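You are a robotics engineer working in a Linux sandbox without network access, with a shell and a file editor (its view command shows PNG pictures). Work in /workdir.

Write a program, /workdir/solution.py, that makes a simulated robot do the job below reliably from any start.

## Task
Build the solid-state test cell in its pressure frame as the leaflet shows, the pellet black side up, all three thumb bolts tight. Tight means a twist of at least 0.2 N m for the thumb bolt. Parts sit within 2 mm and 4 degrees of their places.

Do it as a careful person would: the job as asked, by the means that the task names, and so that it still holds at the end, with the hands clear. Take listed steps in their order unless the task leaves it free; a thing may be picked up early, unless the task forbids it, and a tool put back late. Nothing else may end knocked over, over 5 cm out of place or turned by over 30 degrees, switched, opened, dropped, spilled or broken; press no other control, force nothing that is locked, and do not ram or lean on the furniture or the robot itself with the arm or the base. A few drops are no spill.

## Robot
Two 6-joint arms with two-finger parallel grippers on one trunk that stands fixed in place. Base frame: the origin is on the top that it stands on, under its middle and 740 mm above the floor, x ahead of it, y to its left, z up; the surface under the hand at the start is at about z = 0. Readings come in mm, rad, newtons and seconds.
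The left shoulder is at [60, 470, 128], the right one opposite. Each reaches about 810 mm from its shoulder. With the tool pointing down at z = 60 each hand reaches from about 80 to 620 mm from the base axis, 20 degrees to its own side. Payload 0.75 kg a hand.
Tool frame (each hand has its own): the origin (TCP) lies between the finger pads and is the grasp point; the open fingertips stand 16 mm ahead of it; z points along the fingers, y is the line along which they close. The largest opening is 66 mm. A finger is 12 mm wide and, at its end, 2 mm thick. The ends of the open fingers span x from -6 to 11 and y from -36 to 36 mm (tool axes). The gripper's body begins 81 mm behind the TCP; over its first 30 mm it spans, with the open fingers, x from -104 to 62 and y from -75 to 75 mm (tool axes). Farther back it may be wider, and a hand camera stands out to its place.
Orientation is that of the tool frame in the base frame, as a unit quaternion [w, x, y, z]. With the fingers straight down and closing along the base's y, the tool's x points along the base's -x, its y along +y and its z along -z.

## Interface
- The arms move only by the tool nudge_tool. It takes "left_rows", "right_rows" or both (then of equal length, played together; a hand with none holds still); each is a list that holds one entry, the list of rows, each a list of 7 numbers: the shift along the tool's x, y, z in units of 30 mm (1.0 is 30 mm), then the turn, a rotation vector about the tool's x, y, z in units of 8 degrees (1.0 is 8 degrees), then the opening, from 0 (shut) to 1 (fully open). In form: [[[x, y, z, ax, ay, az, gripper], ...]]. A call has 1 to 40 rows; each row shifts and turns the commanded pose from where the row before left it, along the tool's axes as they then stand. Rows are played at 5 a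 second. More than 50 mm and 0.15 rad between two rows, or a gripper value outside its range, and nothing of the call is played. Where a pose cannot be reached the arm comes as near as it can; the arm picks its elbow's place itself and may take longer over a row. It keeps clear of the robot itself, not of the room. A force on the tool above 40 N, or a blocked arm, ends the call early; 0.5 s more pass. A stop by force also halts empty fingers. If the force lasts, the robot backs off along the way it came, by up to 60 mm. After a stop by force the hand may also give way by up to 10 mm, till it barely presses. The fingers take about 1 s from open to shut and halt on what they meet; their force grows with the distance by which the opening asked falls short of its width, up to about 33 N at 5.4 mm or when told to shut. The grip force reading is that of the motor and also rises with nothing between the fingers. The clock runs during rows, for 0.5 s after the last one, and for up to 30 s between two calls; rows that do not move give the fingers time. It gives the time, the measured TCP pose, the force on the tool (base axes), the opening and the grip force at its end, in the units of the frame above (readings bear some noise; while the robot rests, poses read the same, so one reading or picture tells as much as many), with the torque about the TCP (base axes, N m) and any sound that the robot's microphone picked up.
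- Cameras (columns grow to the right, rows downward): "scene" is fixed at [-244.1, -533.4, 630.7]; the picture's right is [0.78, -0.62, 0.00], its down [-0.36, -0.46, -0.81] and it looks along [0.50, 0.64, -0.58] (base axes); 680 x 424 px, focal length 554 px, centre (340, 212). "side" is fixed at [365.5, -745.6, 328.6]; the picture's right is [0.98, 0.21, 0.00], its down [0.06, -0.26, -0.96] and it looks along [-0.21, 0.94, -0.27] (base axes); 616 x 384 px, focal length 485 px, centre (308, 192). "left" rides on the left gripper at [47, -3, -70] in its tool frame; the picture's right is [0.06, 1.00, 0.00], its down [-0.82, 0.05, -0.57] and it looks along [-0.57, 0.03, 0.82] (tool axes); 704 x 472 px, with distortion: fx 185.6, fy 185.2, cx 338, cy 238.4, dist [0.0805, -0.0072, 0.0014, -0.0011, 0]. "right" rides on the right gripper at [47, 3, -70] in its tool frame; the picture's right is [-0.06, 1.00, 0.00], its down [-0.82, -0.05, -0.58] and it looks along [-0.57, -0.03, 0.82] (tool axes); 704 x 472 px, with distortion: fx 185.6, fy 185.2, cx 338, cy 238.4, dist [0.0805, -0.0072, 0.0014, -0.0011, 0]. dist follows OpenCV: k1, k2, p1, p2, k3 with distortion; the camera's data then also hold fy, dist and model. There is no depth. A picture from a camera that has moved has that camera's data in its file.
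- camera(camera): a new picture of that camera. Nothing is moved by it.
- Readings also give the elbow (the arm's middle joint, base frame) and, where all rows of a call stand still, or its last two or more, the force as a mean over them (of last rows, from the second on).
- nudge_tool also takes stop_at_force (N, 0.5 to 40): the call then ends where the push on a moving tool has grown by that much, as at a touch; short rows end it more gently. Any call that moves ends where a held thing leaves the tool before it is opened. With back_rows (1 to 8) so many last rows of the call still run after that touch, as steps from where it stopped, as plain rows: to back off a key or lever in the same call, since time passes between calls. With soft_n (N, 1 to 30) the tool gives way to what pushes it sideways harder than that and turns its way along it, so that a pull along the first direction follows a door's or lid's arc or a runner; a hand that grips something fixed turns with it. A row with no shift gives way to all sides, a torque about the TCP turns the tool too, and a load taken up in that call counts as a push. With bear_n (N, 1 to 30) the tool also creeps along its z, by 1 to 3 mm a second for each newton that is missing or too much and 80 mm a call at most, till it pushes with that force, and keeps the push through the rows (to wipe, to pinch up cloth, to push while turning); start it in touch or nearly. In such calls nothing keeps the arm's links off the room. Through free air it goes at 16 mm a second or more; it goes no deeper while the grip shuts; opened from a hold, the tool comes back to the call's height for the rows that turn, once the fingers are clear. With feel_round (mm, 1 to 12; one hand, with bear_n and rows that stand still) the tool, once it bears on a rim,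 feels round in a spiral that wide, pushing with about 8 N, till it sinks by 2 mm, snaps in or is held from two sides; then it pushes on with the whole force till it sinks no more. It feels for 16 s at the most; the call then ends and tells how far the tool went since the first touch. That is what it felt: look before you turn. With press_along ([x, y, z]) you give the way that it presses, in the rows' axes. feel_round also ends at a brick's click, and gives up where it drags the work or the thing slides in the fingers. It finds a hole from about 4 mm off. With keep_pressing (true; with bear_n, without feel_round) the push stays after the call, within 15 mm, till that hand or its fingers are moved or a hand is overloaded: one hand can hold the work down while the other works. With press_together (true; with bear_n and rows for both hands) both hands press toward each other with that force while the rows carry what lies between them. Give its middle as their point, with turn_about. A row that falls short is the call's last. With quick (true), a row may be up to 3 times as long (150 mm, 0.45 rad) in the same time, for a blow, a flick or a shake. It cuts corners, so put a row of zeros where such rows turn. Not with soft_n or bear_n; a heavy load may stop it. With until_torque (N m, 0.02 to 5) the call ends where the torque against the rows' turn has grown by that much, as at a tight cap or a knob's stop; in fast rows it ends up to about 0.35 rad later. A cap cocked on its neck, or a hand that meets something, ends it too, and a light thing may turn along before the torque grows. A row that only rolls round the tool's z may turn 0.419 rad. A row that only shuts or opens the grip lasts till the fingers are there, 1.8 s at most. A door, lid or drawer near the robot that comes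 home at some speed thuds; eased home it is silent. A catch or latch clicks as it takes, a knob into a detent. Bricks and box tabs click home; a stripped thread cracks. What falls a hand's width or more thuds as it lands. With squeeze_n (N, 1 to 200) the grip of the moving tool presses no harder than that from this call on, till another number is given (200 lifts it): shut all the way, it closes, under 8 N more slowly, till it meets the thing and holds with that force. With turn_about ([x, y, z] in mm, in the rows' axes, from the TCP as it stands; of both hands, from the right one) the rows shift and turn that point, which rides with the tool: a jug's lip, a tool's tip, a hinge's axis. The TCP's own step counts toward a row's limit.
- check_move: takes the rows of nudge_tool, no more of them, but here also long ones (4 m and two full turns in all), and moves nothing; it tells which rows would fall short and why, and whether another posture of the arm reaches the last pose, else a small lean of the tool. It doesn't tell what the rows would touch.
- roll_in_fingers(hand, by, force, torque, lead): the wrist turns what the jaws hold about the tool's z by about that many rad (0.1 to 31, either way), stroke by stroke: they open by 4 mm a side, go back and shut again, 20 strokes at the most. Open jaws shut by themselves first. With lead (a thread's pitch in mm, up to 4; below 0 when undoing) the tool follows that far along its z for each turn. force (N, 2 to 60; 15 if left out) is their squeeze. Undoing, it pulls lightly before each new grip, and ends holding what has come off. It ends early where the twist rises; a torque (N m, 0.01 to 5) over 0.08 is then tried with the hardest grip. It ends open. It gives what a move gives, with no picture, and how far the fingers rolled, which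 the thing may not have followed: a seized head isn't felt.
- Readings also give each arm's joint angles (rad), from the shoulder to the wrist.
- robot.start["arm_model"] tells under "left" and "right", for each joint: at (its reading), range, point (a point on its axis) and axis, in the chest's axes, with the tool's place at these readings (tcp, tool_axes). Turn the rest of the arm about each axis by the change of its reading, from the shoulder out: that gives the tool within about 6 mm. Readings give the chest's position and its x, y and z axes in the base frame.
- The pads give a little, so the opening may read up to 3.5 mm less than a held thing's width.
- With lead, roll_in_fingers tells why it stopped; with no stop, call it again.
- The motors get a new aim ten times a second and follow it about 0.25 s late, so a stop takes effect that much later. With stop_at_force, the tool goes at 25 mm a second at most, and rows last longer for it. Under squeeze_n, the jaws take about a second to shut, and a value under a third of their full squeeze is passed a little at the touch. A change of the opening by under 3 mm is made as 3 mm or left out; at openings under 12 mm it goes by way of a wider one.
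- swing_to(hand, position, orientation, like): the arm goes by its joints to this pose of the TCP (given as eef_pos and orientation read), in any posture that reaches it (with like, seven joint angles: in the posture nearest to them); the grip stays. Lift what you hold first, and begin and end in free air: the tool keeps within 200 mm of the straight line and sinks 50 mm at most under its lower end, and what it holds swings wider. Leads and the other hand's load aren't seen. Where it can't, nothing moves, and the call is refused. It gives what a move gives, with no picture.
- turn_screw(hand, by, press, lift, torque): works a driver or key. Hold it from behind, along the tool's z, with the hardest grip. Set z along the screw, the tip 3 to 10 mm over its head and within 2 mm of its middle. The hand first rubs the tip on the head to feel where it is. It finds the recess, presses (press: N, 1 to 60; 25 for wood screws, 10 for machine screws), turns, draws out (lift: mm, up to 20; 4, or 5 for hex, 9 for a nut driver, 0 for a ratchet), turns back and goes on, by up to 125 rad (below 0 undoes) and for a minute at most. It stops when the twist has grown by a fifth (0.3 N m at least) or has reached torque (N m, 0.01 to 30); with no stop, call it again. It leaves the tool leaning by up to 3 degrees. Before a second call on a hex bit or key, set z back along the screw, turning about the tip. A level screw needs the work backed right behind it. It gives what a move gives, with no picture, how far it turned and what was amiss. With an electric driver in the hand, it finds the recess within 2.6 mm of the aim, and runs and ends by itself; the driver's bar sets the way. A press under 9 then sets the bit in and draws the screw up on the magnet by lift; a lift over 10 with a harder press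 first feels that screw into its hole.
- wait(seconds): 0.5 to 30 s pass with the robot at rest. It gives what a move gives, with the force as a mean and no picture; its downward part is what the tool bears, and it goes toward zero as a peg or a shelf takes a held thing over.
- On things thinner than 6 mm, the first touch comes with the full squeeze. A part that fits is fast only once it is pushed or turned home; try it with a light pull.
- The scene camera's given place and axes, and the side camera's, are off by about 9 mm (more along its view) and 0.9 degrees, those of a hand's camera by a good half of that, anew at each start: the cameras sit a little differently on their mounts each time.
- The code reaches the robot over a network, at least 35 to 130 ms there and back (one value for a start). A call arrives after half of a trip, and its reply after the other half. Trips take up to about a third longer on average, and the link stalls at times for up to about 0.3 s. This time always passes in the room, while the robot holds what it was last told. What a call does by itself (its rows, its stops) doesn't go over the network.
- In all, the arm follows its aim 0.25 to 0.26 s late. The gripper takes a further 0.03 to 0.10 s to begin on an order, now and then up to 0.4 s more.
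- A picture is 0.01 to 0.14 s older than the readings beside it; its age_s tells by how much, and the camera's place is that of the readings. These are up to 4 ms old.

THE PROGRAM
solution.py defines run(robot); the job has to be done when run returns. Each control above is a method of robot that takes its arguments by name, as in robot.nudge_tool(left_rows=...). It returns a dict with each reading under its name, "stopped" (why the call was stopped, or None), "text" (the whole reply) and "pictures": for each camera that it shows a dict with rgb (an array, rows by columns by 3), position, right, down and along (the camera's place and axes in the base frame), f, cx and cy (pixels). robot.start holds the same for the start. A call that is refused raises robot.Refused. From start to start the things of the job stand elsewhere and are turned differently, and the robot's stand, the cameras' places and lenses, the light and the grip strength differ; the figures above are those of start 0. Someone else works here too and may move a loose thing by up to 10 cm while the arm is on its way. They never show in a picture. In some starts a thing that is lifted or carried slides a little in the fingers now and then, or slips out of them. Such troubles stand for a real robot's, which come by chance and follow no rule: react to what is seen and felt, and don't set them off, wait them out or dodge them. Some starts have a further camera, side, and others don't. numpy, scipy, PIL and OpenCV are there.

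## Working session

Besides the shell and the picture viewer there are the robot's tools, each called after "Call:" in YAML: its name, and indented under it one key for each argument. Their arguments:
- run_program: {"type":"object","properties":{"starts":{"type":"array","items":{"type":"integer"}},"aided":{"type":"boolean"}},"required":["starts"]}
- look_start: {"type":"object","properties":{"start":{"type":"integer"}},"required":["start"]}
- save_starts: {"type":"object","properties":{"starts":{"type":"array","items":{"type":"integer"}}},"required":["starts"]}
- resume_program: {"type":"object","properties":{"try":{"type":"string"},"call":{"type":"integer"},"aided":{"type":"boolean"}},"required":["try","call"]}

Start 0 reads:
time_s: 0.0
left_eef_pos: [355.6, 273.0, 252.8]
left_orientation: [-0.009, 0.001, 1.0, 0.006]
left_force: [-0.1, 0.5, 0.8]
left_moment: [-0.02, -0.02, 0.01]
left_opening: 66.1
left_finger_force: 0.1
left_joint angles: [0.586, 0.003, 0.0, 1.485, 0.0, 1.676, 0.585]
left_elbow: [110.0, 436.0, 428.0]
right_eef_pos: [336.0, -107.1, 258.0]
right_orientation: [-0.007, -0.005, 1.0, -0.008]
right_force: [-0.3, 0.5, 0.8]
right_moment: [0.02, -0.01, 0.01]
right_opening: 66.1
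right_finger_force: 0.1
right_joint angles: [0.92, 0.393, 0.0, 0.925, 0.002, 1.845, 0.911]
right_elbow: [163.1, -335.0, 381.9]
chest position: [0.0, 0.1, 128.0]
chest axes: [[1.0, 0.0, 0.0], [0.0, 1.0, 0.0], [0.0, 0.0, 1.0]]
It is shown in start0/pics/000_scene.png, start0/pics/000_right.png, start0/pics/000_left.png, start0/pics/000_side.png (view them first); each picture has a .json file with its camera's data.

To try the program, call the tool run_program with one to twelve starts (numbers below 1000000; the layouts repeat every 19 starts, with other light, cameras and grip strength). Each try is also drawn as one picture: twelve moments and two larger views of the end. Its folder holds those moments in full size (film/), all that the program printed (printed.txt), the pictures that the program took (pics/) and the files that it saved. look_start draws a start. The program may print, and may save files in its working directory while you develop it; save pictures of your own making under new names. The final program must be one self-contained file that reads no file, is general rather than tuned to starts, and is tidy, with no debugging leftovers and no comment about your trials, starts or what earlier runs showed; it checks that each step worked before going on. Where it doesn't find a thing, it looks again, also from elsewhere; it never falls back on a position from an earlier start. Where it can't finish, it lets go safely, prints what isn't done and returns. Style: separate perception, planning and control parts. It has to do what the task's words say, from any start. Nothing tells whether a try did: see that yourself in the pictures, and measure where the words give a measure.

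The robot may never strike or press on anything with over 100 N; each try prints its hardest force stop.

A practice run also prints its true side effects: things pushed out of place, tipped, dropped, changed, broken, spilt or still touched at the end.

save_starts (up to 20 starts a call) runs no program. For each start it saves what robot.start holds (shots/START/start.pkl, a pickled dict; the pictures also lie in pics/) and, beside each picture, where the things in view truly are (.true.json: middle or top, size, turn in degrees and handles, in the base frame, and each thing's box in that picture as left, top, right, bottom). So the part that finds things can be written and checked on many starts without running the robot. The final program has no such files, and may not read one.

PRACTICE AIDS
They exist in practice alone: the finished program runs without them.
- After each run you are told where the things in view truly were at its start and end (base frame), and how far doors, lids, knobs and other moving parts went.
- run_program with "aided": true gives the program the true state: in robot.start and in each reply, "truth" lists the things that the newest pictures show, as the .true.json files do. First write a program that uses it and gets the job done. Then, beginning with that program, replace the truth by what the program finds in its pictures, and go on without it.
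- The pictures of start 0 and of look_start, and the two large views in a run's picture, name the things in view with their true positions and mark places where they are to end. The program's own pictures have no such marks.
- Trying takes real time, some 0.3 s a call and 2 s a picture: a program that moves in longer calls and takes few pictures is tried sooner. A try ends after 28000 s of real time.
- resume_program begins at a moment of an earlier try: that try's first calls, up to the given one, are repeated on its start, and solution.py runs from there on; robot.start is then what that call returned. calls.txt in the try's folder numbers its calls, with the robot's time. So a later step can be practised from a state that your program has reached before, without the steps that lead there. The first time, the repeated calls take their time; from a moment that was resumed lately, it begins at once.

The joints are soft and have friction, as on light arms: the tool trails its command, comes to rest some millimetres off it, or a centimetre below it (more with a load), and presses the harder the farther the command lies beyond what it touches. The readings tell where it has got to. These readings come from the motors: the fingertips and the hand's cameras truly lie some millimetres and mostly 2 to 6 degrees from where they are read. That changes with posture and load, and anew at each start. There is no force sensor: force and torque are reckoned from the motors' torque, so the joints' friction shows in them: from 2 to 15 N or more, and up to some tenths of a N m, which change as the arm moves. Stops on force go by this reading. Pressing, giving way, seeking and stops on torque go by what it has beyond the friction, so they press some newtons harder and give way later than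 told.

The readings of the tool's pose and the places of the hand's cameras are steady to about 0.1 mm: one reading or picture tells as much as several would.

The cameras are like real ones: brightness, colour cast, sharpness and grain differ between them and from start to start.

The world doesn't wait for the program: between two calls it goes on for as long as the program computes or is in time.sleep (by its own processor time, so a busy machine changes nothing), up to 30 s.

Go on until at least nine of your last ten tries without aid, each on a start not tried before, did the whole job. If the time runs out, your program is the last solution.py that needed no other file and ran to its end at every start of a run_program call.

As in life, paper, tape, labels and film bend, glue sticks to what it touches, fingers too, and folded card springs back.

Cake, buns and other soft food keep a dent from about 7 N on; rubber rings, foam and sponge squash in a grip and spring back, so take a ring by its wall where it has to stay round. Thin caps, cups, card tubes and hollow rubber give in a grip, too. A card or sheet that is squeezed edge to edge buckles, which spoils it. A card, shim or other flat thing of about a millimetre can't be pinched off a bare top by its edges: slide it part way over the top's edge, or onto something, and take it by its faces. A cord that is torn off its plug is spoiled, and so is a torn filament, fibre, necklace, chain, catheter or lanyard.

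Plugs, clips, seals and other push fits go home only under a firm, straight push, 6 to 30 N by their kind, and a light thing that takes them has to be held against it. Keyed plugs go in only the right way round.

```bash
cd /workdir; ls -laR . | head -50; cat start0/pics/*.json; nproc; free -g; python3 -c "import cv2, scipy, numpy; print(cv2.__version__, scipy.__version__, numpy.__version__)"; python3 --version
```

```text
.:
total 16
drwxr-xr-x  4 agent agent 4096 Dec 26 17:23 .
drwxr-xr-x 22 root  root  4096 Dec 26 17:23 ..
drwxr-xr-x  2 agent agent 4096 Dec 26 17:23 pics
drwxr-xr-x  3 agent agent 4096 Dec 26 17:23 start0

./pics:
total 8
drwxr-xr-x 2 agent agent 4096 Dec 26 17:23 .
drwxr-xr-x 4 agent agent 4096 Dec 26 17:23 ..

./start0:
total 12
drwxr-xr-x 3 agent agent 4096 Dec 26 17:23 .
drwxr-xr-x 4 agent agent 4096 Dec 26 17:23 ..
drwxr-xr-x 2 agent agent 4096 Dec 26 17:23 pics

./start0/pics:
total 1656
drwxr-xr-x 2 agent agent   4096 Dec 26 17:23 .
drwxr-xr-x 3 agent agent   4096 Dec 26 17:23 ..
-rw-r--r-- 1 agent agent    273 Jan  1  1970 000_left.json
-rw-r--r-- 1 agent agent 407229 Jan  1  1970 000_left.png
-rw-r--r-- 1 agent agent    276 Jan  1  1970 000_right.json
-rw-r--r-- 1 agent agent 493195 Jan  1  1970 000_right.png
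-rw-r--r-- 1 agent agent    197 Jan  1  1970 000_scene.json
-rw-r--r-- 1 agent agent 442422 Jan  1  1970 000_scene.png
-rw-r--r-- 1 agent agent    193 Jan  1  1970 000_side.json
-rw-r--r-- 1 agent agent 319264 Jan  1  1970 000_side.png
{"position": [310.4, 270.7, 323.6], "right": [-0.0585, 0.9982, 0.0124], "down": [0.8259, 0.0415, 0.5622], "along": [0.5606, 0.043, -0.8269], "f": 185.6, "cx": 338.0, "cy": 238.4, "fy": 185.2, "dist": [0.0805, -0.0072, 0.0014, -0.0011, 0], "model": "radial", "age_s": 0.052}{"position": [290.4, -103.4, 329.2], "right": [0.0506, 0.9986, -0.0173], "down": [0.8239, -0.032, 0.5659], "along": [0.5646, -0.0429, -0.8242], "f": 185.6, "cx": 338.0, "cy": 238.4, "fy": 185.2, "dist": [0.0805, -0.0072, 0.0014, -0.0011, 0], "model": "radial", "age_s": 0.028}{"position": [-244.1, -533.4, 630.7], "right": [0.7842, -0.6205, 0.0], "down": [-0.3622, -0.4579, -0.8119], "along": [0.5037, 0.6367, -0.5838], "f": 554.0, "cx": 340.0, "cy": 212.0, "age_s": 0.048}{"position": [365.5, -745.6, 328.6], "right": [0.9766, 0.2148, 0.0], "down": [0.0576, -0.262, -0.9634], "along": [-0.207, 0.9409, -0.2682], "f": 484.8, "cx": 308.0, "cy": 192.0, "age_s": 0.041}2
               total        used        free      shared  buff/cache   available
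Mem:               3           0           3           0           0           3
Swap:              0           0           0
4.12.0 1.16.1 2.3.5
Python 3.13.15
```

View /workdir/start0/pics/000_scene.png

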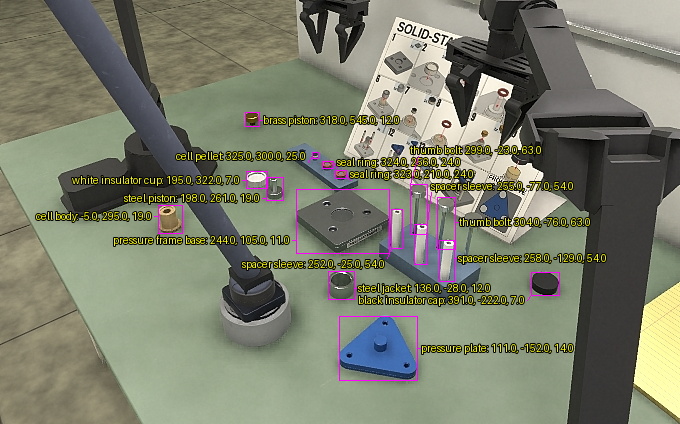

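View /workdir/start0/pics/000_right.png

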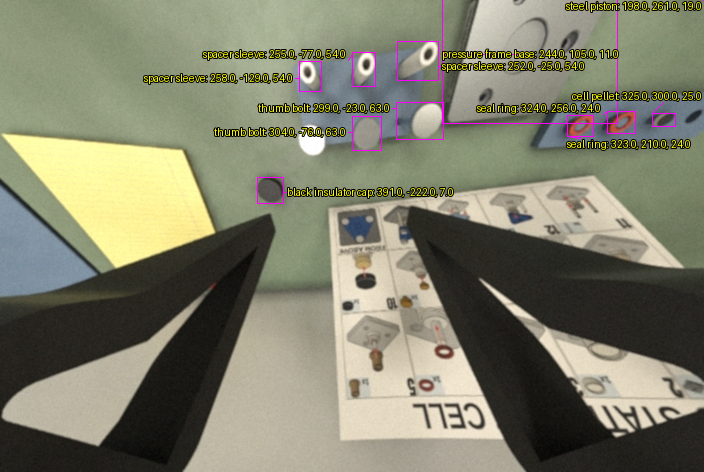

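View /workdir/start0/pics/000_left.png

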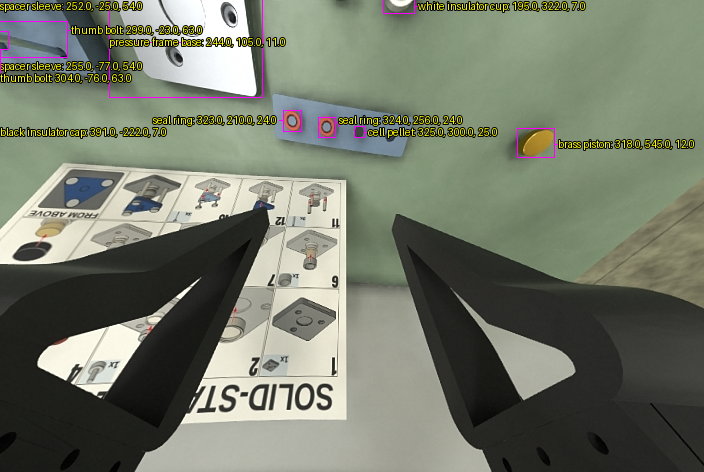

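View /workdir/start0/pics/000_side.png

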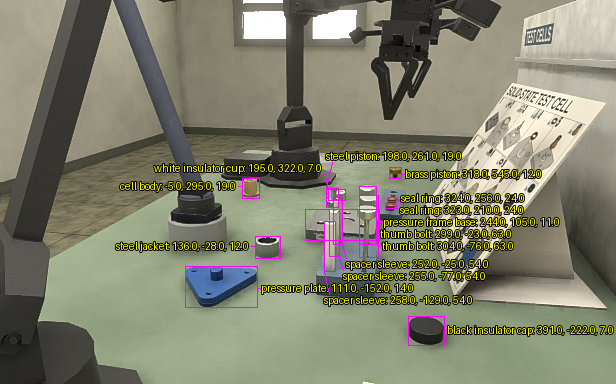

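Call:
save_starts:
  starts: [0,1,2,3,4,5,6,7,8,9,10,11,12,13,14,15,16,17,18]

```text
shots/0: start.pkl, pics/000_scene.true.json, pics/000_right.true.json, pics/000_left.true.json, pics/000_side.true.json
shots/1: start.pkl, pics/000_scene.true.json, pics/000_right.true.json, pics/000_left.true.json, pics/000_side.true.json
shots/2: start.pkl, pics/000_scene.true.json, pics/000_right.true.json, pics/000_left.true.json, pics/000_side.true.json
shots/3: start.pkl, pics/000_scene.true.json, pics/000_right.true.json, pics/000_left.true.json, pics/000_side.true.json
shots/4: start.pkl, pics/000_scene.true.json, pics/000_right.true.json, pics/000_left.true.json, pics/000_side.true.json
shots/5: start.pkl, pics/000_scene.true.json, pics/000_right.true.json, pics/000_left.true.json, pics/000_side.true.json
shots/6: start.pkl, pics/000_scene.true.json, pics/000_right.true.json, pics/000_left.true.json, pics/000_side.true.json
shots/7: start.pkl, pics/000_scene.true.json, pics/000_right.true.json, pics/000_left.true.json, pics/000_side.true.json
shots/8: start.pkl, pics/000_scene.true.json, pics/000_right.true.json, pics/000_left.true.json, pics/000_side.true.json
shots/9: start.pkl, pics/000_scene.true.json, pics/000_right.true.json, pics/000_left.true.json, pics/000_side.true.json
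shots/10: start.pkl, pics/000_scene.true.json, pics/000_right.true.json, pics/000_left.true.json, pics/000_side.true.json
shots/11: start.pkl, pics/000_scene.true.json, pics/000_right.true.json, pics/000_left.true.json, pics/000_side.true.json
shots/12: start.pkl, pics/000_scene.true.json, pics/000_right.true.json, pics/000_left.true.json, pics/000_side.true.json
shots/13: start.pkl, pics/000_scene.true.json, pics/000_right.true.json, pics/000_left.true.json, pics/000_side.true.json
shots/14: start.pkl, pics/000_scene.true.json, pics/000_right.true.json, pics/000_left.true.json, pics/000_side.true.json
shots/15: start.pkl, pics/000_scene.true.json, pics/000_right.true.json, pics/000_left.true.json, pics/000_side.true.json
shots/16: start.pkl, pics/000_scene.true.json, pics/000_right.true.json, pics/000_left.true.json, pics/000_side.true.json
shots/17: start.pkl, pics/000_scene.true.json, pics/000_right.true.json, pics/000_left.true.json, pics/000_side.true.json
shots/18: start.pkl, pics/000_scene.true.json, pics/000_right.true.json, pics/000_left.true.json, pics/000_side.true.json
```

```bash
cd /workdir; ls -R shots/0; cat shots/0/pics/000_scene.true.json; echo; python3 -c "
import pickle
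s=pickle.load(open('shots/0/start.pkl','rb'))
def show(d,ind=0):
    for k,v in d.items():
        if isinstance(v,dict):
            print(' '*ind,k); show(v,ind+2)
        elif hasattr(v,'shape'): print(' '*ind,k,v.shape,v.dtype)
        else: print(' '*ind,k,repr(v)[:2500])
show(s)
"
```

```text
shots/0:
pics
start.pkl

shots/0/pics:
000_left.json
000_left.png
000_left.true.json
000_right.json
000_right.png
000_right.true.json
000_scene.json
000_scene.png
000_scene.true.json
000_side.json
000_side.png
000_side.true.json
{"time_s": 0.0, "things": [{"name": "pressure frame base", "centre": [244.0, 105.0, 11.0], "size": [124.0, 124.0, 21.0], "yaw": 1.0, "tilt": 0, "foot_top_z": [0.0, 21.0], "box": [296, 189, 389, 253]}, {"name": "white insulator cup", "centre": [195.0, 322.0, 7.0], "size": [40.0, 40.0, 14.0], "yaw": -180.0, "tilt": 0, "foot_top_z": [0.0, 14.0], "box": [246, 171, 267, 188]}, {"name": "steel piston", "centre": [198.0, 261.0, 19.0], "size": [32.0, 32.0, 38.0], "yaw": 146.0, "tilt": 0, "foot_top_z": [0.0, 38.0], "box": [266, 177, 283, 200]}, {"name": "seal ring", "centre": [324.0, 256.0, 24.0], "size": [22.0, 22.0, 4.0], "yaw": -91.0, "tilt": 0, "foot_top_z": [22.0, 26.0], "box": [322, 161, 333, 168]}, {"name": "cell body", "centre": [-5.0, 295.0, 19.0], "size": [40.0, 40.0, 38.0], "yaw": 170.0, "tilt": 0, "foot_top_z": [0.0, 38.0], "box": [158, 205, 182, 233]}, {"name": "steel jacket", "centre": [136.0, -28.0, 12.0], "size": [40.0, 40.0, 24.0], "yaw": 67.0, "tilt": 0, "foot_top_z": [0.0, 24.0], "box": [328, 271, 354, 299]}, {"name": "cell pellet", "centre": [325.0, 300.0, 25.0], "size": [13.0, 13.0, 6.0], "yaw": -91.0, "tilt": 0, "foot_top_z": [22.0, 28.0], "box": [312, 152, 318, 158]}, {"name": "seal ring", "centre": [323.0, 210.0, 24.0], "size": [22.0, 22.0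, 4.0], "yaw": -91.0, "tilt": 0, "foot_top_z": [22.0, 26.0], "box": [335, 170, 346, 178]}, {"name": "brass piston", "centre": [318.0, 545.0, 12.0], "size": [32.0, 32.0, 24.0], "yaw": -144.0, "tilt": 0, "foot_top_z": [0.0, 24.0], "box": [245, 112, 259, 126]}, {"name": "black insulator cap", "centre": [391.0, -222.0, 7.0], "size": [40.0, 40.0, 14.0], "yaw": -67.0, "tilt": 0, "foot_top_z": [0.0, 14.0], "box": [531, 272, 559, 295]}, {"name": "pressure plate", "centre": [111.0, -152.0, 14.0], "size": [106.0, 96.0, 28.0], "yaw": -51.0, "tilt": 0, "foot_top_z": [0.0, 28.0], "box": [339, 316, 417, 380]}, {"name": "spacer sleeve", "centre": [252.0, -25.0, 54.0], "size": [14.0, 13.0, 91.0], "yaw": -87.0, "tilt": 0, "foot_top_z": [8.0, 99.0], "box": [391, 209, 402, 248]}, {"name": "spacer sleeve", "centre": [255.0, -77.0, 54.0], "size": [14.0, 13.0, 91.0], "yaw": -87.0, "tilt": 0, "foot_top_z": [8.0, 99.0], "box": [414, 224, 427, 264]}, {"name": "spacer sleeve", "centre": [258.0, -129.0, 54.0], "size": [14.0, 13.0, 91.0], "yaw": -87.0, "tilt": 0, "foot_top_z": [8.0, 99.0], "box": [439, 240, 454, 281]}, {"name": "thumb bolt", "centre": [299.0, -23.0, 63.0], "size": [26.0, 26.0, 119.0], "yaw": -87.0, "tilt": 1, "foot_top_z": [3.0, 123.0], "box": [410, 184, 427, 234]}, {"name": "thumb bolt", "centre": [304.0, -76.0, 63.0], "size": [26.0, 26.0, 119.0], "yaw": -87.0, "tilt": 1, "foot_top_z": [3.0, 123.0], "box": [437, 197, 455, 249]}]}
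 stopped None
 text 'time_s: 0.0\nleft_eef_pos: [355.6, 273.0, 252.8]\nleft_orientation: [-0.009, 0.001, 1.0, 0.006]\nleft_force: [-0.1, 0.5, 0.8]\nleft_moment: [-0.02, -0.02, 0.01]\nleft_opening: 66.1\nleft_finger_force: 0.1\nleft_joint angles: [0.586, 0.003, 0.0, 1.485, 0.0, 1.676, 0.585]\nleft_elbow: [110.0, 436.0, 428.0]\nright_eef_pos: [336.0, -107.1, 258.0]\nright_orientation: [-0.007, -0.005, 1.0, -0.008]\nright_force: [-0.3, 0.5, 0.8]\nright_moment: [0.02, -0.01, 0.01]\nright_opening: 66.1\nright_finger_force: 0.1\nright_joint angles: [0.92, 0.393, 0.0, 0.925, 0.002, 1.845, 0.911]\nright_elbow: [163.1, -335.0, 381.9]\nchest position: [0.0, 0.1, 128.0]\nchest axes: [[1.0, 0.0, 0.0], [0.0, 1.0, 0.0], [0.0, 0.0, 1.0]]'
 time_s 0.0
 left_eef_pos [355.6, 273.0, 252.8]
 left_orientation [-0.009, 0.001, 1.0, 0.006]
 left_force [-0.1, 0.5, 0.8]
 left_moment [-0.02, -0.02, 0.01]
 left_opening 66.1
 left_finger_force 0.1
 left_joint angles [0.586, 0.003, 0.0, 1.485, 0.0, 1.676, 0.585]
 left_elbow [110.0, 436.0, 428.0]
 right_eef_pos [336.0, -107.1, 258.0]
 right_orientation [-0.007, -0.005, 1.0, -0.008]
 right_force [-0.3, 0.5, 0.8]
 right_moment [0.02, -0.01, 0.01]
 right_opening 66.1
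 right_finger_force 0.1
 right_joint angles [0.92, 0.393, 0.0, 0.925, 0.002, 1.845, 0.911]
 right_elbow [163.1, -335.0, 381.9]
 chest position [0.0, 0.1, 128.0]
 chest axes [[1.0, 0.0, 0.0], [0.0, 1.0, 0.0], [0.0, 0.0, 1.0]]
 pictures
   scene
     position (3,) float64
     right (3,) float64
     down (3,) float64
     along (3,) float64
     f 554.0
     cx 340.0
     cy 212.0
     age_s 0.048
     rgb (424, 680, 3) uint8
   right
     position (3,) float64
     right (3,) float64
     down (3,) float64
     along (3,) float64
     f 185.6
     cx 338.0
     cy 238.4
     fy 185.2
     dist (5,) float64
     model 'radial'
     age_s 0.028
     rgb (472, 704, 3) uint8
   left
     position (3,) float64
     right (3,) float64
     down (3,) float64
     along (3,) float64
     f 185.6
     cx 338.0
     cy 238.4
     fy 185.2
     dist (5,) float64
     model 'radial'
     age_s 0.052
     rgb (472, 704, 3) uint8
   side
     position (3,) float64
     right (3,) float64
     down (3,) float64
     along (3,) float64
     f 484.8
     cx 308.0
     cy 192.0
     age_s 0.041
     rgb (384, 616, 3) uint8
 arm_model
   left
     at [0.58713, 0.00367, 0.0, 1.48475, 0.00035, 1.67499, 0.58521]
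     range [[-3.05433, 3.05433], [-1.81514, 1.22173], [0.0, 0.0], [0.03491, 3.10669], [-3.05433, 3.05433], [-1.8326, 2.19911], [-3.05433, 3.05433]]
     point [[60.0, 470.0, -48.0], [60.0, 470.0, 0.0], [60.0, 470.0, 0.0], [110.5, 436.4, 299.8], [276.4, 326.0, 316.3], [359.4, 270.8, 324.5], [357.5, 272.0, 219.8]]
     axis [[0.0, 0.0, -1.0], [0.5539, 0.8326, 0.0], [0.0, 0.0, 0.0], [0.5539, 0.8326, 0.0], [-0.8297, 0.5521, -0.0823], [0.554, 0.8325, -0.0004], [0.0184, -0.0117, 0.9998]]
     slides [False, False, False, False, False, False, False]
     tcp [355.8, 273.1, 124.8]
     tool_axes [[-0.9998, 0.001, 0.0176], [0.0012, 0.9999, 0.0117], [-0.0176, 0.0117, -0.9998]]
   right
     at [0.92014, 0.39252, 0.0, 0.92468, 0.0014, 1.84551, 0.91089]
     range [[-3.05433, 3.05433], [-1.81514, 1.22173], [0.0, 0.0], [0.03491, 3.10669], [-3.05433, 3.05433], [-1.8326, 2.19911], [-3.05433, 3.05433]]
     point [[60.0, -470.0, -48.0], [60.0, -470.0, 0.0], [60.0, -470.0, 0.0], [162.8, -334.9, 254.4], [280.1, -180.8, 304.6], [338.7, -103.8, 329.7], [337.3, -105.5, 225.0]]
     axis [[0.0, 0.0, 1.0], [-0.7957, 0.6056, 0.0], [0.0, 0.0, 0.0], [-0.7957, 0.6056, 0.0], [0.5863, 0.7703, 0.2508], [-0.7959, 0.6054, 0.0013], [-0.0139, -0.0161, -0.9998]]
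     slides [False, False, False, False, False, False, False]
     tcp [336.0, -107.0, 130.0]
     tool_axes [[-0.9999, -0.0089, 0.0133], [-0.0091, 0.9998, -0.016], [-0.0131, -0.0161, -0.9998]]
```

```bash
cd /workdir; python3 -c "
import json,glob
for s in range(19):
    seen={}
    for c in ['scene','side','left','right']:
        try: t=json.load(open(f'shots/{s}/pics/000_{c}.true.json'))
        except: continue
        for th in t['things']:
            seen[(th['name'],tuple(th['centre']))]=th
    print('---',s,len(seen))
    for k,th in sorted(seen.items()):
        print('  ',th['name'],th['centre'],th['size'],th['yaw'],th['tilt'],th['foot_top_z'], {k:v for k,v in th.items() if k not in('name','centre','size','yaw','tilt','foot_top_z','box')} or '')
" | head -150
```

```text
--- 0 16
   black insulator cap [391.0, -222.0, 7.0] [40.0, 40.0, 14.0] -67.0 0 [0.0, 14.0] 
   brass piston [318.0, 545.0, 12.0] [32.0, 32.0, 24.0] -144.0 0 [0.0, 24.0] 
   cell body [-5.0, 295.0, 19.0] [40.0, 40.0, 38.0] 170.0 0 [0.0, 38.0] 
   cell pellet [325.0, 300.0, 25.0] [13.0, 13.0, 6.0] -91.0 0 [22.0, 28.0] 
   pressure frame base [244.0, 105.0, 11.0] [124.0, 124.0, 21.0] 1.0 0 [0.0, 21.0] 
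   pressure plate [111.0, -152.0, 14.0] [106.0, 96.0, 28.0] -51.0 0 [0.0, 28.0] 
   seal ring [323.0, 210.0, 24.0] [22.0, 22.0, 4.0] -91.0 0 [22.0, 26.0] 
   seal ring [324.0, 256.0, 24.0] [22.0, 22.0, 4.0] -91.0 0 [22.0, 26.0] 
   spacer sleeve [252.0, -25.0, 54.0] [14.0, 13.0, 91.0] -87.0 0 [8.0, 99.0] 
   spacer sleeve [255.0, -77.0, 54.0] [14.0, 13.0, 91.0] -87.0 0 [8.0, 99.0] 
   spacer sleeve [258.0, -129.0, 54.0] [14.0, 13.0, 91.0] -87.0 0 [8.0, 99.0] 
   steel jacket [136.0, -28.0, 12.0] [40.0, 40.0, 24.0] 67.0 0 [0.0, 24.0] 
   steel piston [198.0, 261.0, 19.0] [32.0, 32.0, 38.0] 146.0 0 [0.0, 38.0] 
   thumb bolt [299.0, -23.0, 63.0] [26.0, 26.0, 119.0] -87.0 1 [3.0, 123.0] 
   thumb bolt [304.0, -76.0, 63.0] [26.0, 26.0, 119.0] -87.0 1 [3.0, 123.0] 
   white insulator cup [195.0, 322.0, 7.0] [40.0, 40.0, 14.0] -180.0 0 [0.0, 14.0] 
--- 1 16
   black insulator cap [300.0, -133.0, 7.0] [40.0, 40.0, 14.0] 128.0 0 [0.0, 14.0] 
   brass piston [203.0, 141.0, 12.0] [32.0, 32.0, 24.0] -153.0 0 [0.0, 24.0] 
   cell body [397.0, 232.0, 19.0] [40.0, 40.0, 38.0] 17.0 0 [0.0, 38.0] 
   cell pellet [296.0, 162.0, 25.0] [13.0, 13.0, 6.0] -99.0 0 [22.0, 28.0] 
   pressure frame base [186.0, -66.0, 11.0] [124.0, 124.0, 21.0] -82.0 0 [0.0, 21.0] 
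   pressure plate [4.0, -272.0, 14.0] [106.0, 96.0, 28.0] -81.0 0 [0.0, 28.0] 
   seal ring [282.0, 73.0, 24.0] [22.0, 22.0, 4.0] -99.0 0 [22.0, 26.0] 
   seal ring [289.0, 118.0, 24.0] [22.0, 22.0, 4.0] -99.0 0 [22.0, 26.0] 
   spacer sleeve [177.0, -284.0, 54.0] [14.0, 13.0, 91.0] -68.0 0 [8.0, 99.0] 
   spacer sleeve [197.0, -332.0, 54.0] [14.0, 13.0, 91.0] -68.0 0 [8.0, 99.0] 
   spacer sleeve [216.0, -380.0, 54.0] [14.0, 13.0, 91.0] -68.0 0 [8.0, 99.0] 
   steel jacket [27.0, 134.0, 12.0] [40.0, 40.0, 24.0] 56.0 0 [0.0, 24.0] 
   steel piston [480.0, 173.0, 19.0] [32.0, 32.0, 38.0] 80.0 0 [0.0, 38.0] 
   thumb bolt [221.0, -267.0, 63.0] [26.0, 26.0, 119.0] -68.0 1 [3.0, 123.0] 
   thumb bolt [242.0, -315.0, 63.0] [26.0, 26.0, 119.0] -68.0 1 [3.0, 123.0] 
   white insulator cup [189.0, 56.0, 7.0] [40.0, 40.0, 14.0] 18.0 0 [0.0, 14.0] 
--- 2 16
   black insulator cap [204.0, -120.0, 7.0] [40.0, 40.0, 14.0] 102.0 0 [0.0, 14.0] 
   brass piston [271.0, -115.0, 12.0] [32.0, 32.0, 24.0] 139.0 0 [0.0, 24.0] 
   cell body [36.0, 155.0, 19.0] [40.0, 40.0, 38.0] -61.0 0 [0.0, 38.0] 
   cell pellet [286.0, 257.0, 25.0] [13.0, 13.0, 6.0] -72.0 0 [22.0, 28.0] 
   pressure frame base [210.0, 23.0, 11.0] [124.0, 124.0, 21.0] -77.0 0 [0.0, 21.0] 
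   pressure plate [9.0, -246.0, 14.0] [106.0, 96.0, 28.0] 172.0 0 [0.0, 28.0] 
   seal ring [300.0, 216.0, 24.0] [22.0, 22.0, 4.0] -72.0 0 [22.0, 26.0] 
   seal ring [315.0, 172.0, 24.0] [22.0, 22.0, 4.0] -72.0 0 [22.0, 26.0] 
   spacer sleeve [273.0, -213.0, 54.0] [14.0, 13.0, 91.0] -78.0 0 [8.0, 99.0] 
   spacer sleeve [283.0, -263.0, 54.0] [14.0, 13.0, 91.0] -78.0 0 [8.0, 99.0] 
   spacer sleeve [293.0, -314.0, 54.0] [14.0, 13.0, 91.0] -78.0 0 [8.0, 99.0] 
   steel jacket [373.0, 9.0, 12.0] [40.0, 40.0, 24.0] 177.0 0 [0.0, 24.0] 
   steel piston [454.0, 232.0, 19.0] [32.0, 32.0, 38.0] 30.0 0 [0.0, 38.0] 
   thumb bolt [318.0, -204.0, 63.0] [26.0, 26.0, 119.0] -78.0 1 [3.0, 123.0] 
   thumb bolt [331.0, -255.0, 63.0] [26.0, 26.0, 119.0] -78.0 1 [3.0, 123.0] 
   white insulator cup [164.0, 289.0, 7.0] [40.0, 40.0, 14.0] 29.0 0 [0.0, 14.0] 
--- 3 16
   black insulator cap [358.0, -66.0, 7.0] [40.0, 40.0, 14.0] -93.0 0 [0.0, 14.0] 
   brass piston [526.0, 305.0, 12.0] [32.0, 32.0, 24.0] 107.0 0 [0.0, 24.0] 
   cell body [195.0, 160.0, 19.0] [40.0, 40.0, 38.0] 62.0 0 [0.0, 38.0] 
   cell pellet [370.0, 242.0, 25.0] [13.0, 13.0, 6.0] -99.0 0 [22.0, 28.0] 
   pressure frame base [225.0, 6.0, 11.0] [124.0, 124.0, 21.0] 49.0 0 [0.0, 21.0] 
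   pressure plate [69.0, -268.0, 14.0] [106.0, 96.0, 28.0] 82.0 0 [0.0, 28.0] 
   seal ring [355.0, 153.0, 24.0] [22.0, 22.0, 4.0] -99.0 0 [22.0, 26.0] 
   seal ring [363.0, 198.0, 24.0] [22.0, 22.0, 4.0] -99.0 0 [22.0, 26.0] 
   spacer sleeve [231.0, -232.0, 54.0] [14.0, 13.0, 91.0] -113.0 0 [8.0, 99.0] 
   spacer sleeve [252.0, -184.0, 54.0] [14.0, 13.0, 91.0] -113.0 0 [8.0, 99.0] 
   spacer sleeve [272.0, -136.0, 54.0] [14.0, 13.0, 91.0] -113.0 0 [8.0, 99.0] 
   steel jacket [362.0, 51.0, 12.0] [40.0, 40.0, 24.0] -13.0 0 [0.0, 24.0] 
   steel piston [211.0, 314.0, 19.0] [32.0, 32.0, 38.0] -75.0 0 [0.0, 38.0] 
   thumb bolt [296.0, -204.0, 63.0] [26.0, 26.0, 119.0] -113.0 1 [3.0, 123.0] 
   thumb bolt [315.0, -155.0, 63.0] [26.0, 26.0, 119.0] -113.0 1 [3.0, 123.0] 
   white insulator cup [320.0, 415.0, 7.0] [40.0, 40.0, 14.0] -26.0 0 [0.0, 14.0] 
--- 4 16
   black insulator cap [410.0, -360.0, 7.0] [40.0, 40.0, 14.0] 177.0 0 [0.0, 14.0] 
   brass piston [159.0, 165.0, 12.0] [32.0, 32.0, 24.0] -6.0 0 [0.0, 24.0] 
   cell body [-49.0, 221.0, 19.0] [40.0, 40.0, 38.0] 150.0 0 [0.0, 38.0] 
   cell pellet [274.0, 133.0, 25.0] [13.0, 13.0, 6.0] -91.0 0 [22.0, 28.0] 
   pressure frame base [210.0, -86.0, 11.0] [124.0, 124.0, 21.0] 147.0 0 [0.0, 21.0] 
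   pressure plate [-74.0, -165.0, 14.0] [106.0, 96.0, 28.0] -109.0 0 [0.0, 28.0] 
   seal ring [272.0, 43.0, 24.0] [22.0, 22.0, 4.0] -91.0 0 [22.0, 26.0] 
   seal ring [273.0, 89.0, 24.0] [22.0, 22.0, 4.0] -91.0 0 [22.0, 26.0] 
   spacer sleeve [215.0, -329.0, 54.0] [14.0, 13.0, 91.0] -99.0 0 [8.0, 99.0] 
   spacer sleeve [224.0, -278.0, 54.0] [14.0, 13.0, 91.0] -99.0 0 [8.0, 99.0] 
   spacer sleeve [232.0, -226.0, 54.0] [14.0, 13.0, 91.0] -99.0 0 [8.0, 99.0] 
   steel jacket [74.0, 168.0, 12.0] [40.0, 40.0, 24.0] -168.0 0 [0.0, 24.0] 
   steel piston [192.0, 316.0, 19.0] [32.0, 32.0, 38.0] -7.0 0 [0.0, 38.0] 
   thumb bolt [271.0, -287.0, 63.0] [26.0, 26.0, 119.0] -99.0 1 [3.0, 123.0] 
   thumb bolt [278.0, -234.0, 63.0] [26.0, 26.0, 119.0] -99.0 1 [3.0, 123.0] 
   white insulator cup [186.0, 81.0, 7.0] [40.0, 40.0, 14.0] -14.0 0 [0.0, 14.0] 
--- 5 16
   black insulator cap [195.0, -163.0, 7.0] [40.0, 40.0, 14.0] -104.0 0 [0.0, 14.0] 
   brass piston [360.0, 350.0, 12.0] [32.0, 32.0, 24.0] 35.0 0 [0.0, 24.0] 
   cell body [88.0, -14.0, 19.0] [40.0, 40.0, 38.0] 101.0 0 [0.0, 38.0] 
   cell pellet [368.0, 214.0, 25.0] [13.0, 13.0, 6.0] -98.0 0 [22.0, 28.0] 
   pressure frame base [272.0, -32.0, 11.0] [124.0, 124.0, 21.0] 102.0 0 [0.0, 21.0] 
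   pressure plate [220.0, -365.0, 14.0] [106.0, 96.0, 28.0] 133.0 0 [0.0, 28.0] 
   seal ring [356.0, 125.0, 24.0] [22.0, 22.0, 4.0] -98.0 0 [22.0, 26.0] 
   seal ring [362.0, 171.0, 24.0] [22.0, 22.0, 4.0] -98.0 0 [22.0, 26.0] 
   spacer sleeve [352.0, -193.0, 54.0] [14.0, 13.0, 91.0] -69.0 0 [8.0, 99.0] 
   spacer sleeve [371.0, -242.0, 54.0] [14.0, 13.0, 91.0] -69.0 0 [8.0, 99.0] 
   spacer sleeve [389.0, -291.0, 54.0] [14.0, 13.0, 91.0] -69.0 0 [8.0, 99.0] 
   steel jacket [416.0, -26.0, 12.0] [40.0, 40.0, 24.0] 80.0 0 [0.0, 24.0] 
   steel piston [276.0, 159.0, 19.0] [32.0, 32.0, 38.0] 139.0 0 [0.0, 38.0] 
   thumb bolt [396.0, -177.0, 63.0] [26.0, 26.0, 119.0] -69.0 1 [3.0, 123.0] 
   thumb bolt [417.0, -226.0, 63.0] [26.0, 26.0, 119.0] -69.0 1 [3.0, 123.0] 
   white insulator cup [465.0, 249.0, 7.0] [40.0, 40.0, 14.0] 84.0 0 [0.0, 14.0] 
--- 6 16
   black insulator cap [497.0, -279.0, 7.0] [40.0, 40.0, 14.0] -156.0 0 [0.0, 14.0] 
   brass piston [169.0, 357.0, 12.0] [32.0, 32.0, 24.0] 152.0 0 [0.0, 24.0] 
   cell body [85.0, 99.0, 19.0] [40.0, 40.0, 38.0] 150.0 0 [0.0, 38.0] 
   cell pellet [383.0, 208.0, 25.0] [13.0, 13.0, 6.0] -99.0 0 [22.0, 28.0] 
   pressure frame base [234.0, -20.0, 11.0] [124.0, 124.0, 21.0] -87.0 0 [0.0, 21.0] 
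   pressure plate [44.0, -202.0, 14.0] [106.0, 96.0, 28.0] 51.0 0 [0.0, 28.0] 
   seal ring [369.0, 119.0, 24.0] [22.0, 22.0, 4.0] -99.0 0 [22.0, 26.0] 
   seal ring [376.0, 165.0, 24.0] [22.0, 22.0, 4.0] -99.0 0 [22.0, 26.0] 
   spacer sleeve [278.0, -255.0, 54.0] [14.0, 13.0, 91.0] -110.0 0 [8.0, 99.0] 
   spacer sleeve [296.0, -206.0, 54.0] [14.0, 13.0, 91.0] -110.0 0 [8.0, 99.0] 
   spacer sleeve [313.0, -157.0, 54.0] [14.0, 13.0, 91.0] -110.0 0 [8.0, 99.0] 
   steel jacket [302.0, 305.0, 12.0] [40.0, 40.0, 24.0] 92.0 0 [0.0, 24.0] 
   steel piston [85.0, 259.0, 19.0] [32.0, 32.0, 38.0] -145.0 0 [0.0, 38.0] 
   thumb bolt [341.0, -224.0, 63.0] [26.0, 26.0, 119.0] -110.0 1 [3.0, 123.0] 
   thumb bolt [357.0, -174.0, 63.0] [26.0, 26.0, 119.0] -110.0 1 [3.0, 123.0] 
   white insulator cup [220.0, 207.0, 7.0] [40.0, 40.0, 14.0] 11.0 0 [0.0, 14.0] 
--- 7 16
   black insulator cap [183.0, -143.0, 7.0] [40.0, 40.0, 14.0] -101.0 0 [0.0, 14.0] 
   brass piston [433.0, 380.0, 12.0] [32.0, 32.0, 24.0] 176.0 0 [0.0, 24.0] 
   cell body [233.0, 276.0, 19.0] [40.0, 40.0, 38.0] -80.0 0 [0.0, 38.0] 
   cell pellet [324.0, 233.0, 25.0] [13.0, 13.0, 6.0] -96.0 0 [22.0, 28.0] 
   pressure frame base [284.0, 17.0, 11.0] [124.0, 124.0, 21.0] 18.0 0 [0.0, 21.0] 
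   pressure plate [241.0, -295.0, 14.0] [106.0, 96.0, 28.0] 20.0 0 [0.0, 28.0] 
   seal ring [315.0, 144.0, 24.0] [22.0, 22.0, 4.0] -96.0 0 [22.0, 26.0] 
   seal ring [319.0, 189.0, 24.0] [22.0, 22.0, 4.0] -96.0 0 [22.0, 26.0] 
   spacer sleeve [382.0, -223.0, 54.0] [14.0, 13.0, 91.0] -92.0 0 [8.0, 99.0] 
   spacer sleeve [383.0, -171.0, 54.0] [14.0, 13.0, 91.0] -92.0 0 [8.0, 99.0] 
   spacer sleeve [385.0, -119.0, 54.0] [14.0, 13.0, 91.0] -92.0 0 [8.0, 99.0] 
   steel jacket [406.0, -18.0, 12.0] [40.0, 40.0, 24.0] 135.0 0 [0.0, 24.0] 
   steel piston [46.0, 234.0, 19.0] [32.0, 32.0, 38.0] 22.0 0 [0.0, 38.0] 
   thumb bolt [432.0, -174.0, 63.0] [26.0, 26.0, 119.0] -92.0 1 [3.0, 123.0] 
   thumb bolt [432.0, -121.0, 63.0] [26.0, 26.0, 119.0] -92.0 1 [3.0, 123.0] 
   white insulator cup [163.0, 204.0, 7.0] [40.0, 40.0, 14.0] -90.0 0 [0.0, 14.0] 
--- 8 16
   black insulator cap [248.0, -319.0, 7.0] [40.0, 40.0, 14.0] -162.0 0 [0.0, 14.0] 
   brass piston [217.0, 360.0, 12.0] [32.0, 32.0, 24.0] -55.0 0 [0.0, 24.0] 
   cell body [347.0, 135.0, 19.0] [40.0, 40.0, 38.0] -3.0 0 [0.0, 38.0] 
   cell pellet [314.0, 291.0, 25.0] [13.0, 13.0, 6.0] -100.0 0 [22.0, 28.0] 
   pressure frame base [146.0, 86.0, 11.0] [124.0, 124.0, 21.0] -75.0 0 [0.0, 21.0] 
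   pressure plate [134.0, -254.0, 14.0] [106.0, 96.0, 28.0] 46.0 0 [0.0, 28.0] 
   seal ring [299.0, 202.0, 24.0] [22.0, 22.0, 4.0] -100.0 0 [22.0, 26.0] 
   seal ring [307.0, 248.0, 24.0] [22.0, 22.0, 4.0] -100.0 0 [22.0, 26.0] 
   spacer sleeve [315.0, -180.0, 54.0] [14.0, 13.0, 91.0] -90.0 0 [8.0, 99.0] 
   spacer sleeve [315.0, -128.0, 54.0] [14.0, 13.0, 91.0] -90.0 0 [8.0, 99.0] 
   spacer sleeve [315.0, -76.0, 54.0] [14.0, 13.0, 91.0] -90.0 0 [8.0, 99.0] 
   steel jacket [187.0, -59.0, 12.0] [40.0, 40.0, 24.0] 45.0 0 [0.0, 24.0] 
   steel piston [10.0, 266.0, 19.0] [32.0, 32.0, 38.0] -155.0 0 [0.0, 38.0] Exception ignored on flushing sys.stdout:
BrokenPipeError: [Errno 32] Broken pipe
```

```bash
cd /workdir; mkdir -p tmp; python3 -c "
import cv2,numpy as np
ims=[cv2.resize(cv2.imread(f'shots/{s}/pics/000_scene.png'),(640,400)) for s in range(19)]
ims.append(ims[0]*0)
for k in range(0,20,6):
    sub=ims[k:k+6]
    while len(sub)<6: sub.append(ims[0]*0)
    cv2.imwrite(f'tmp/scenes{k}.png',np.vstack([np.hstack(sub[i:i+2]) for i in (0,2,4)]))
"
```

```text
(no output)
```

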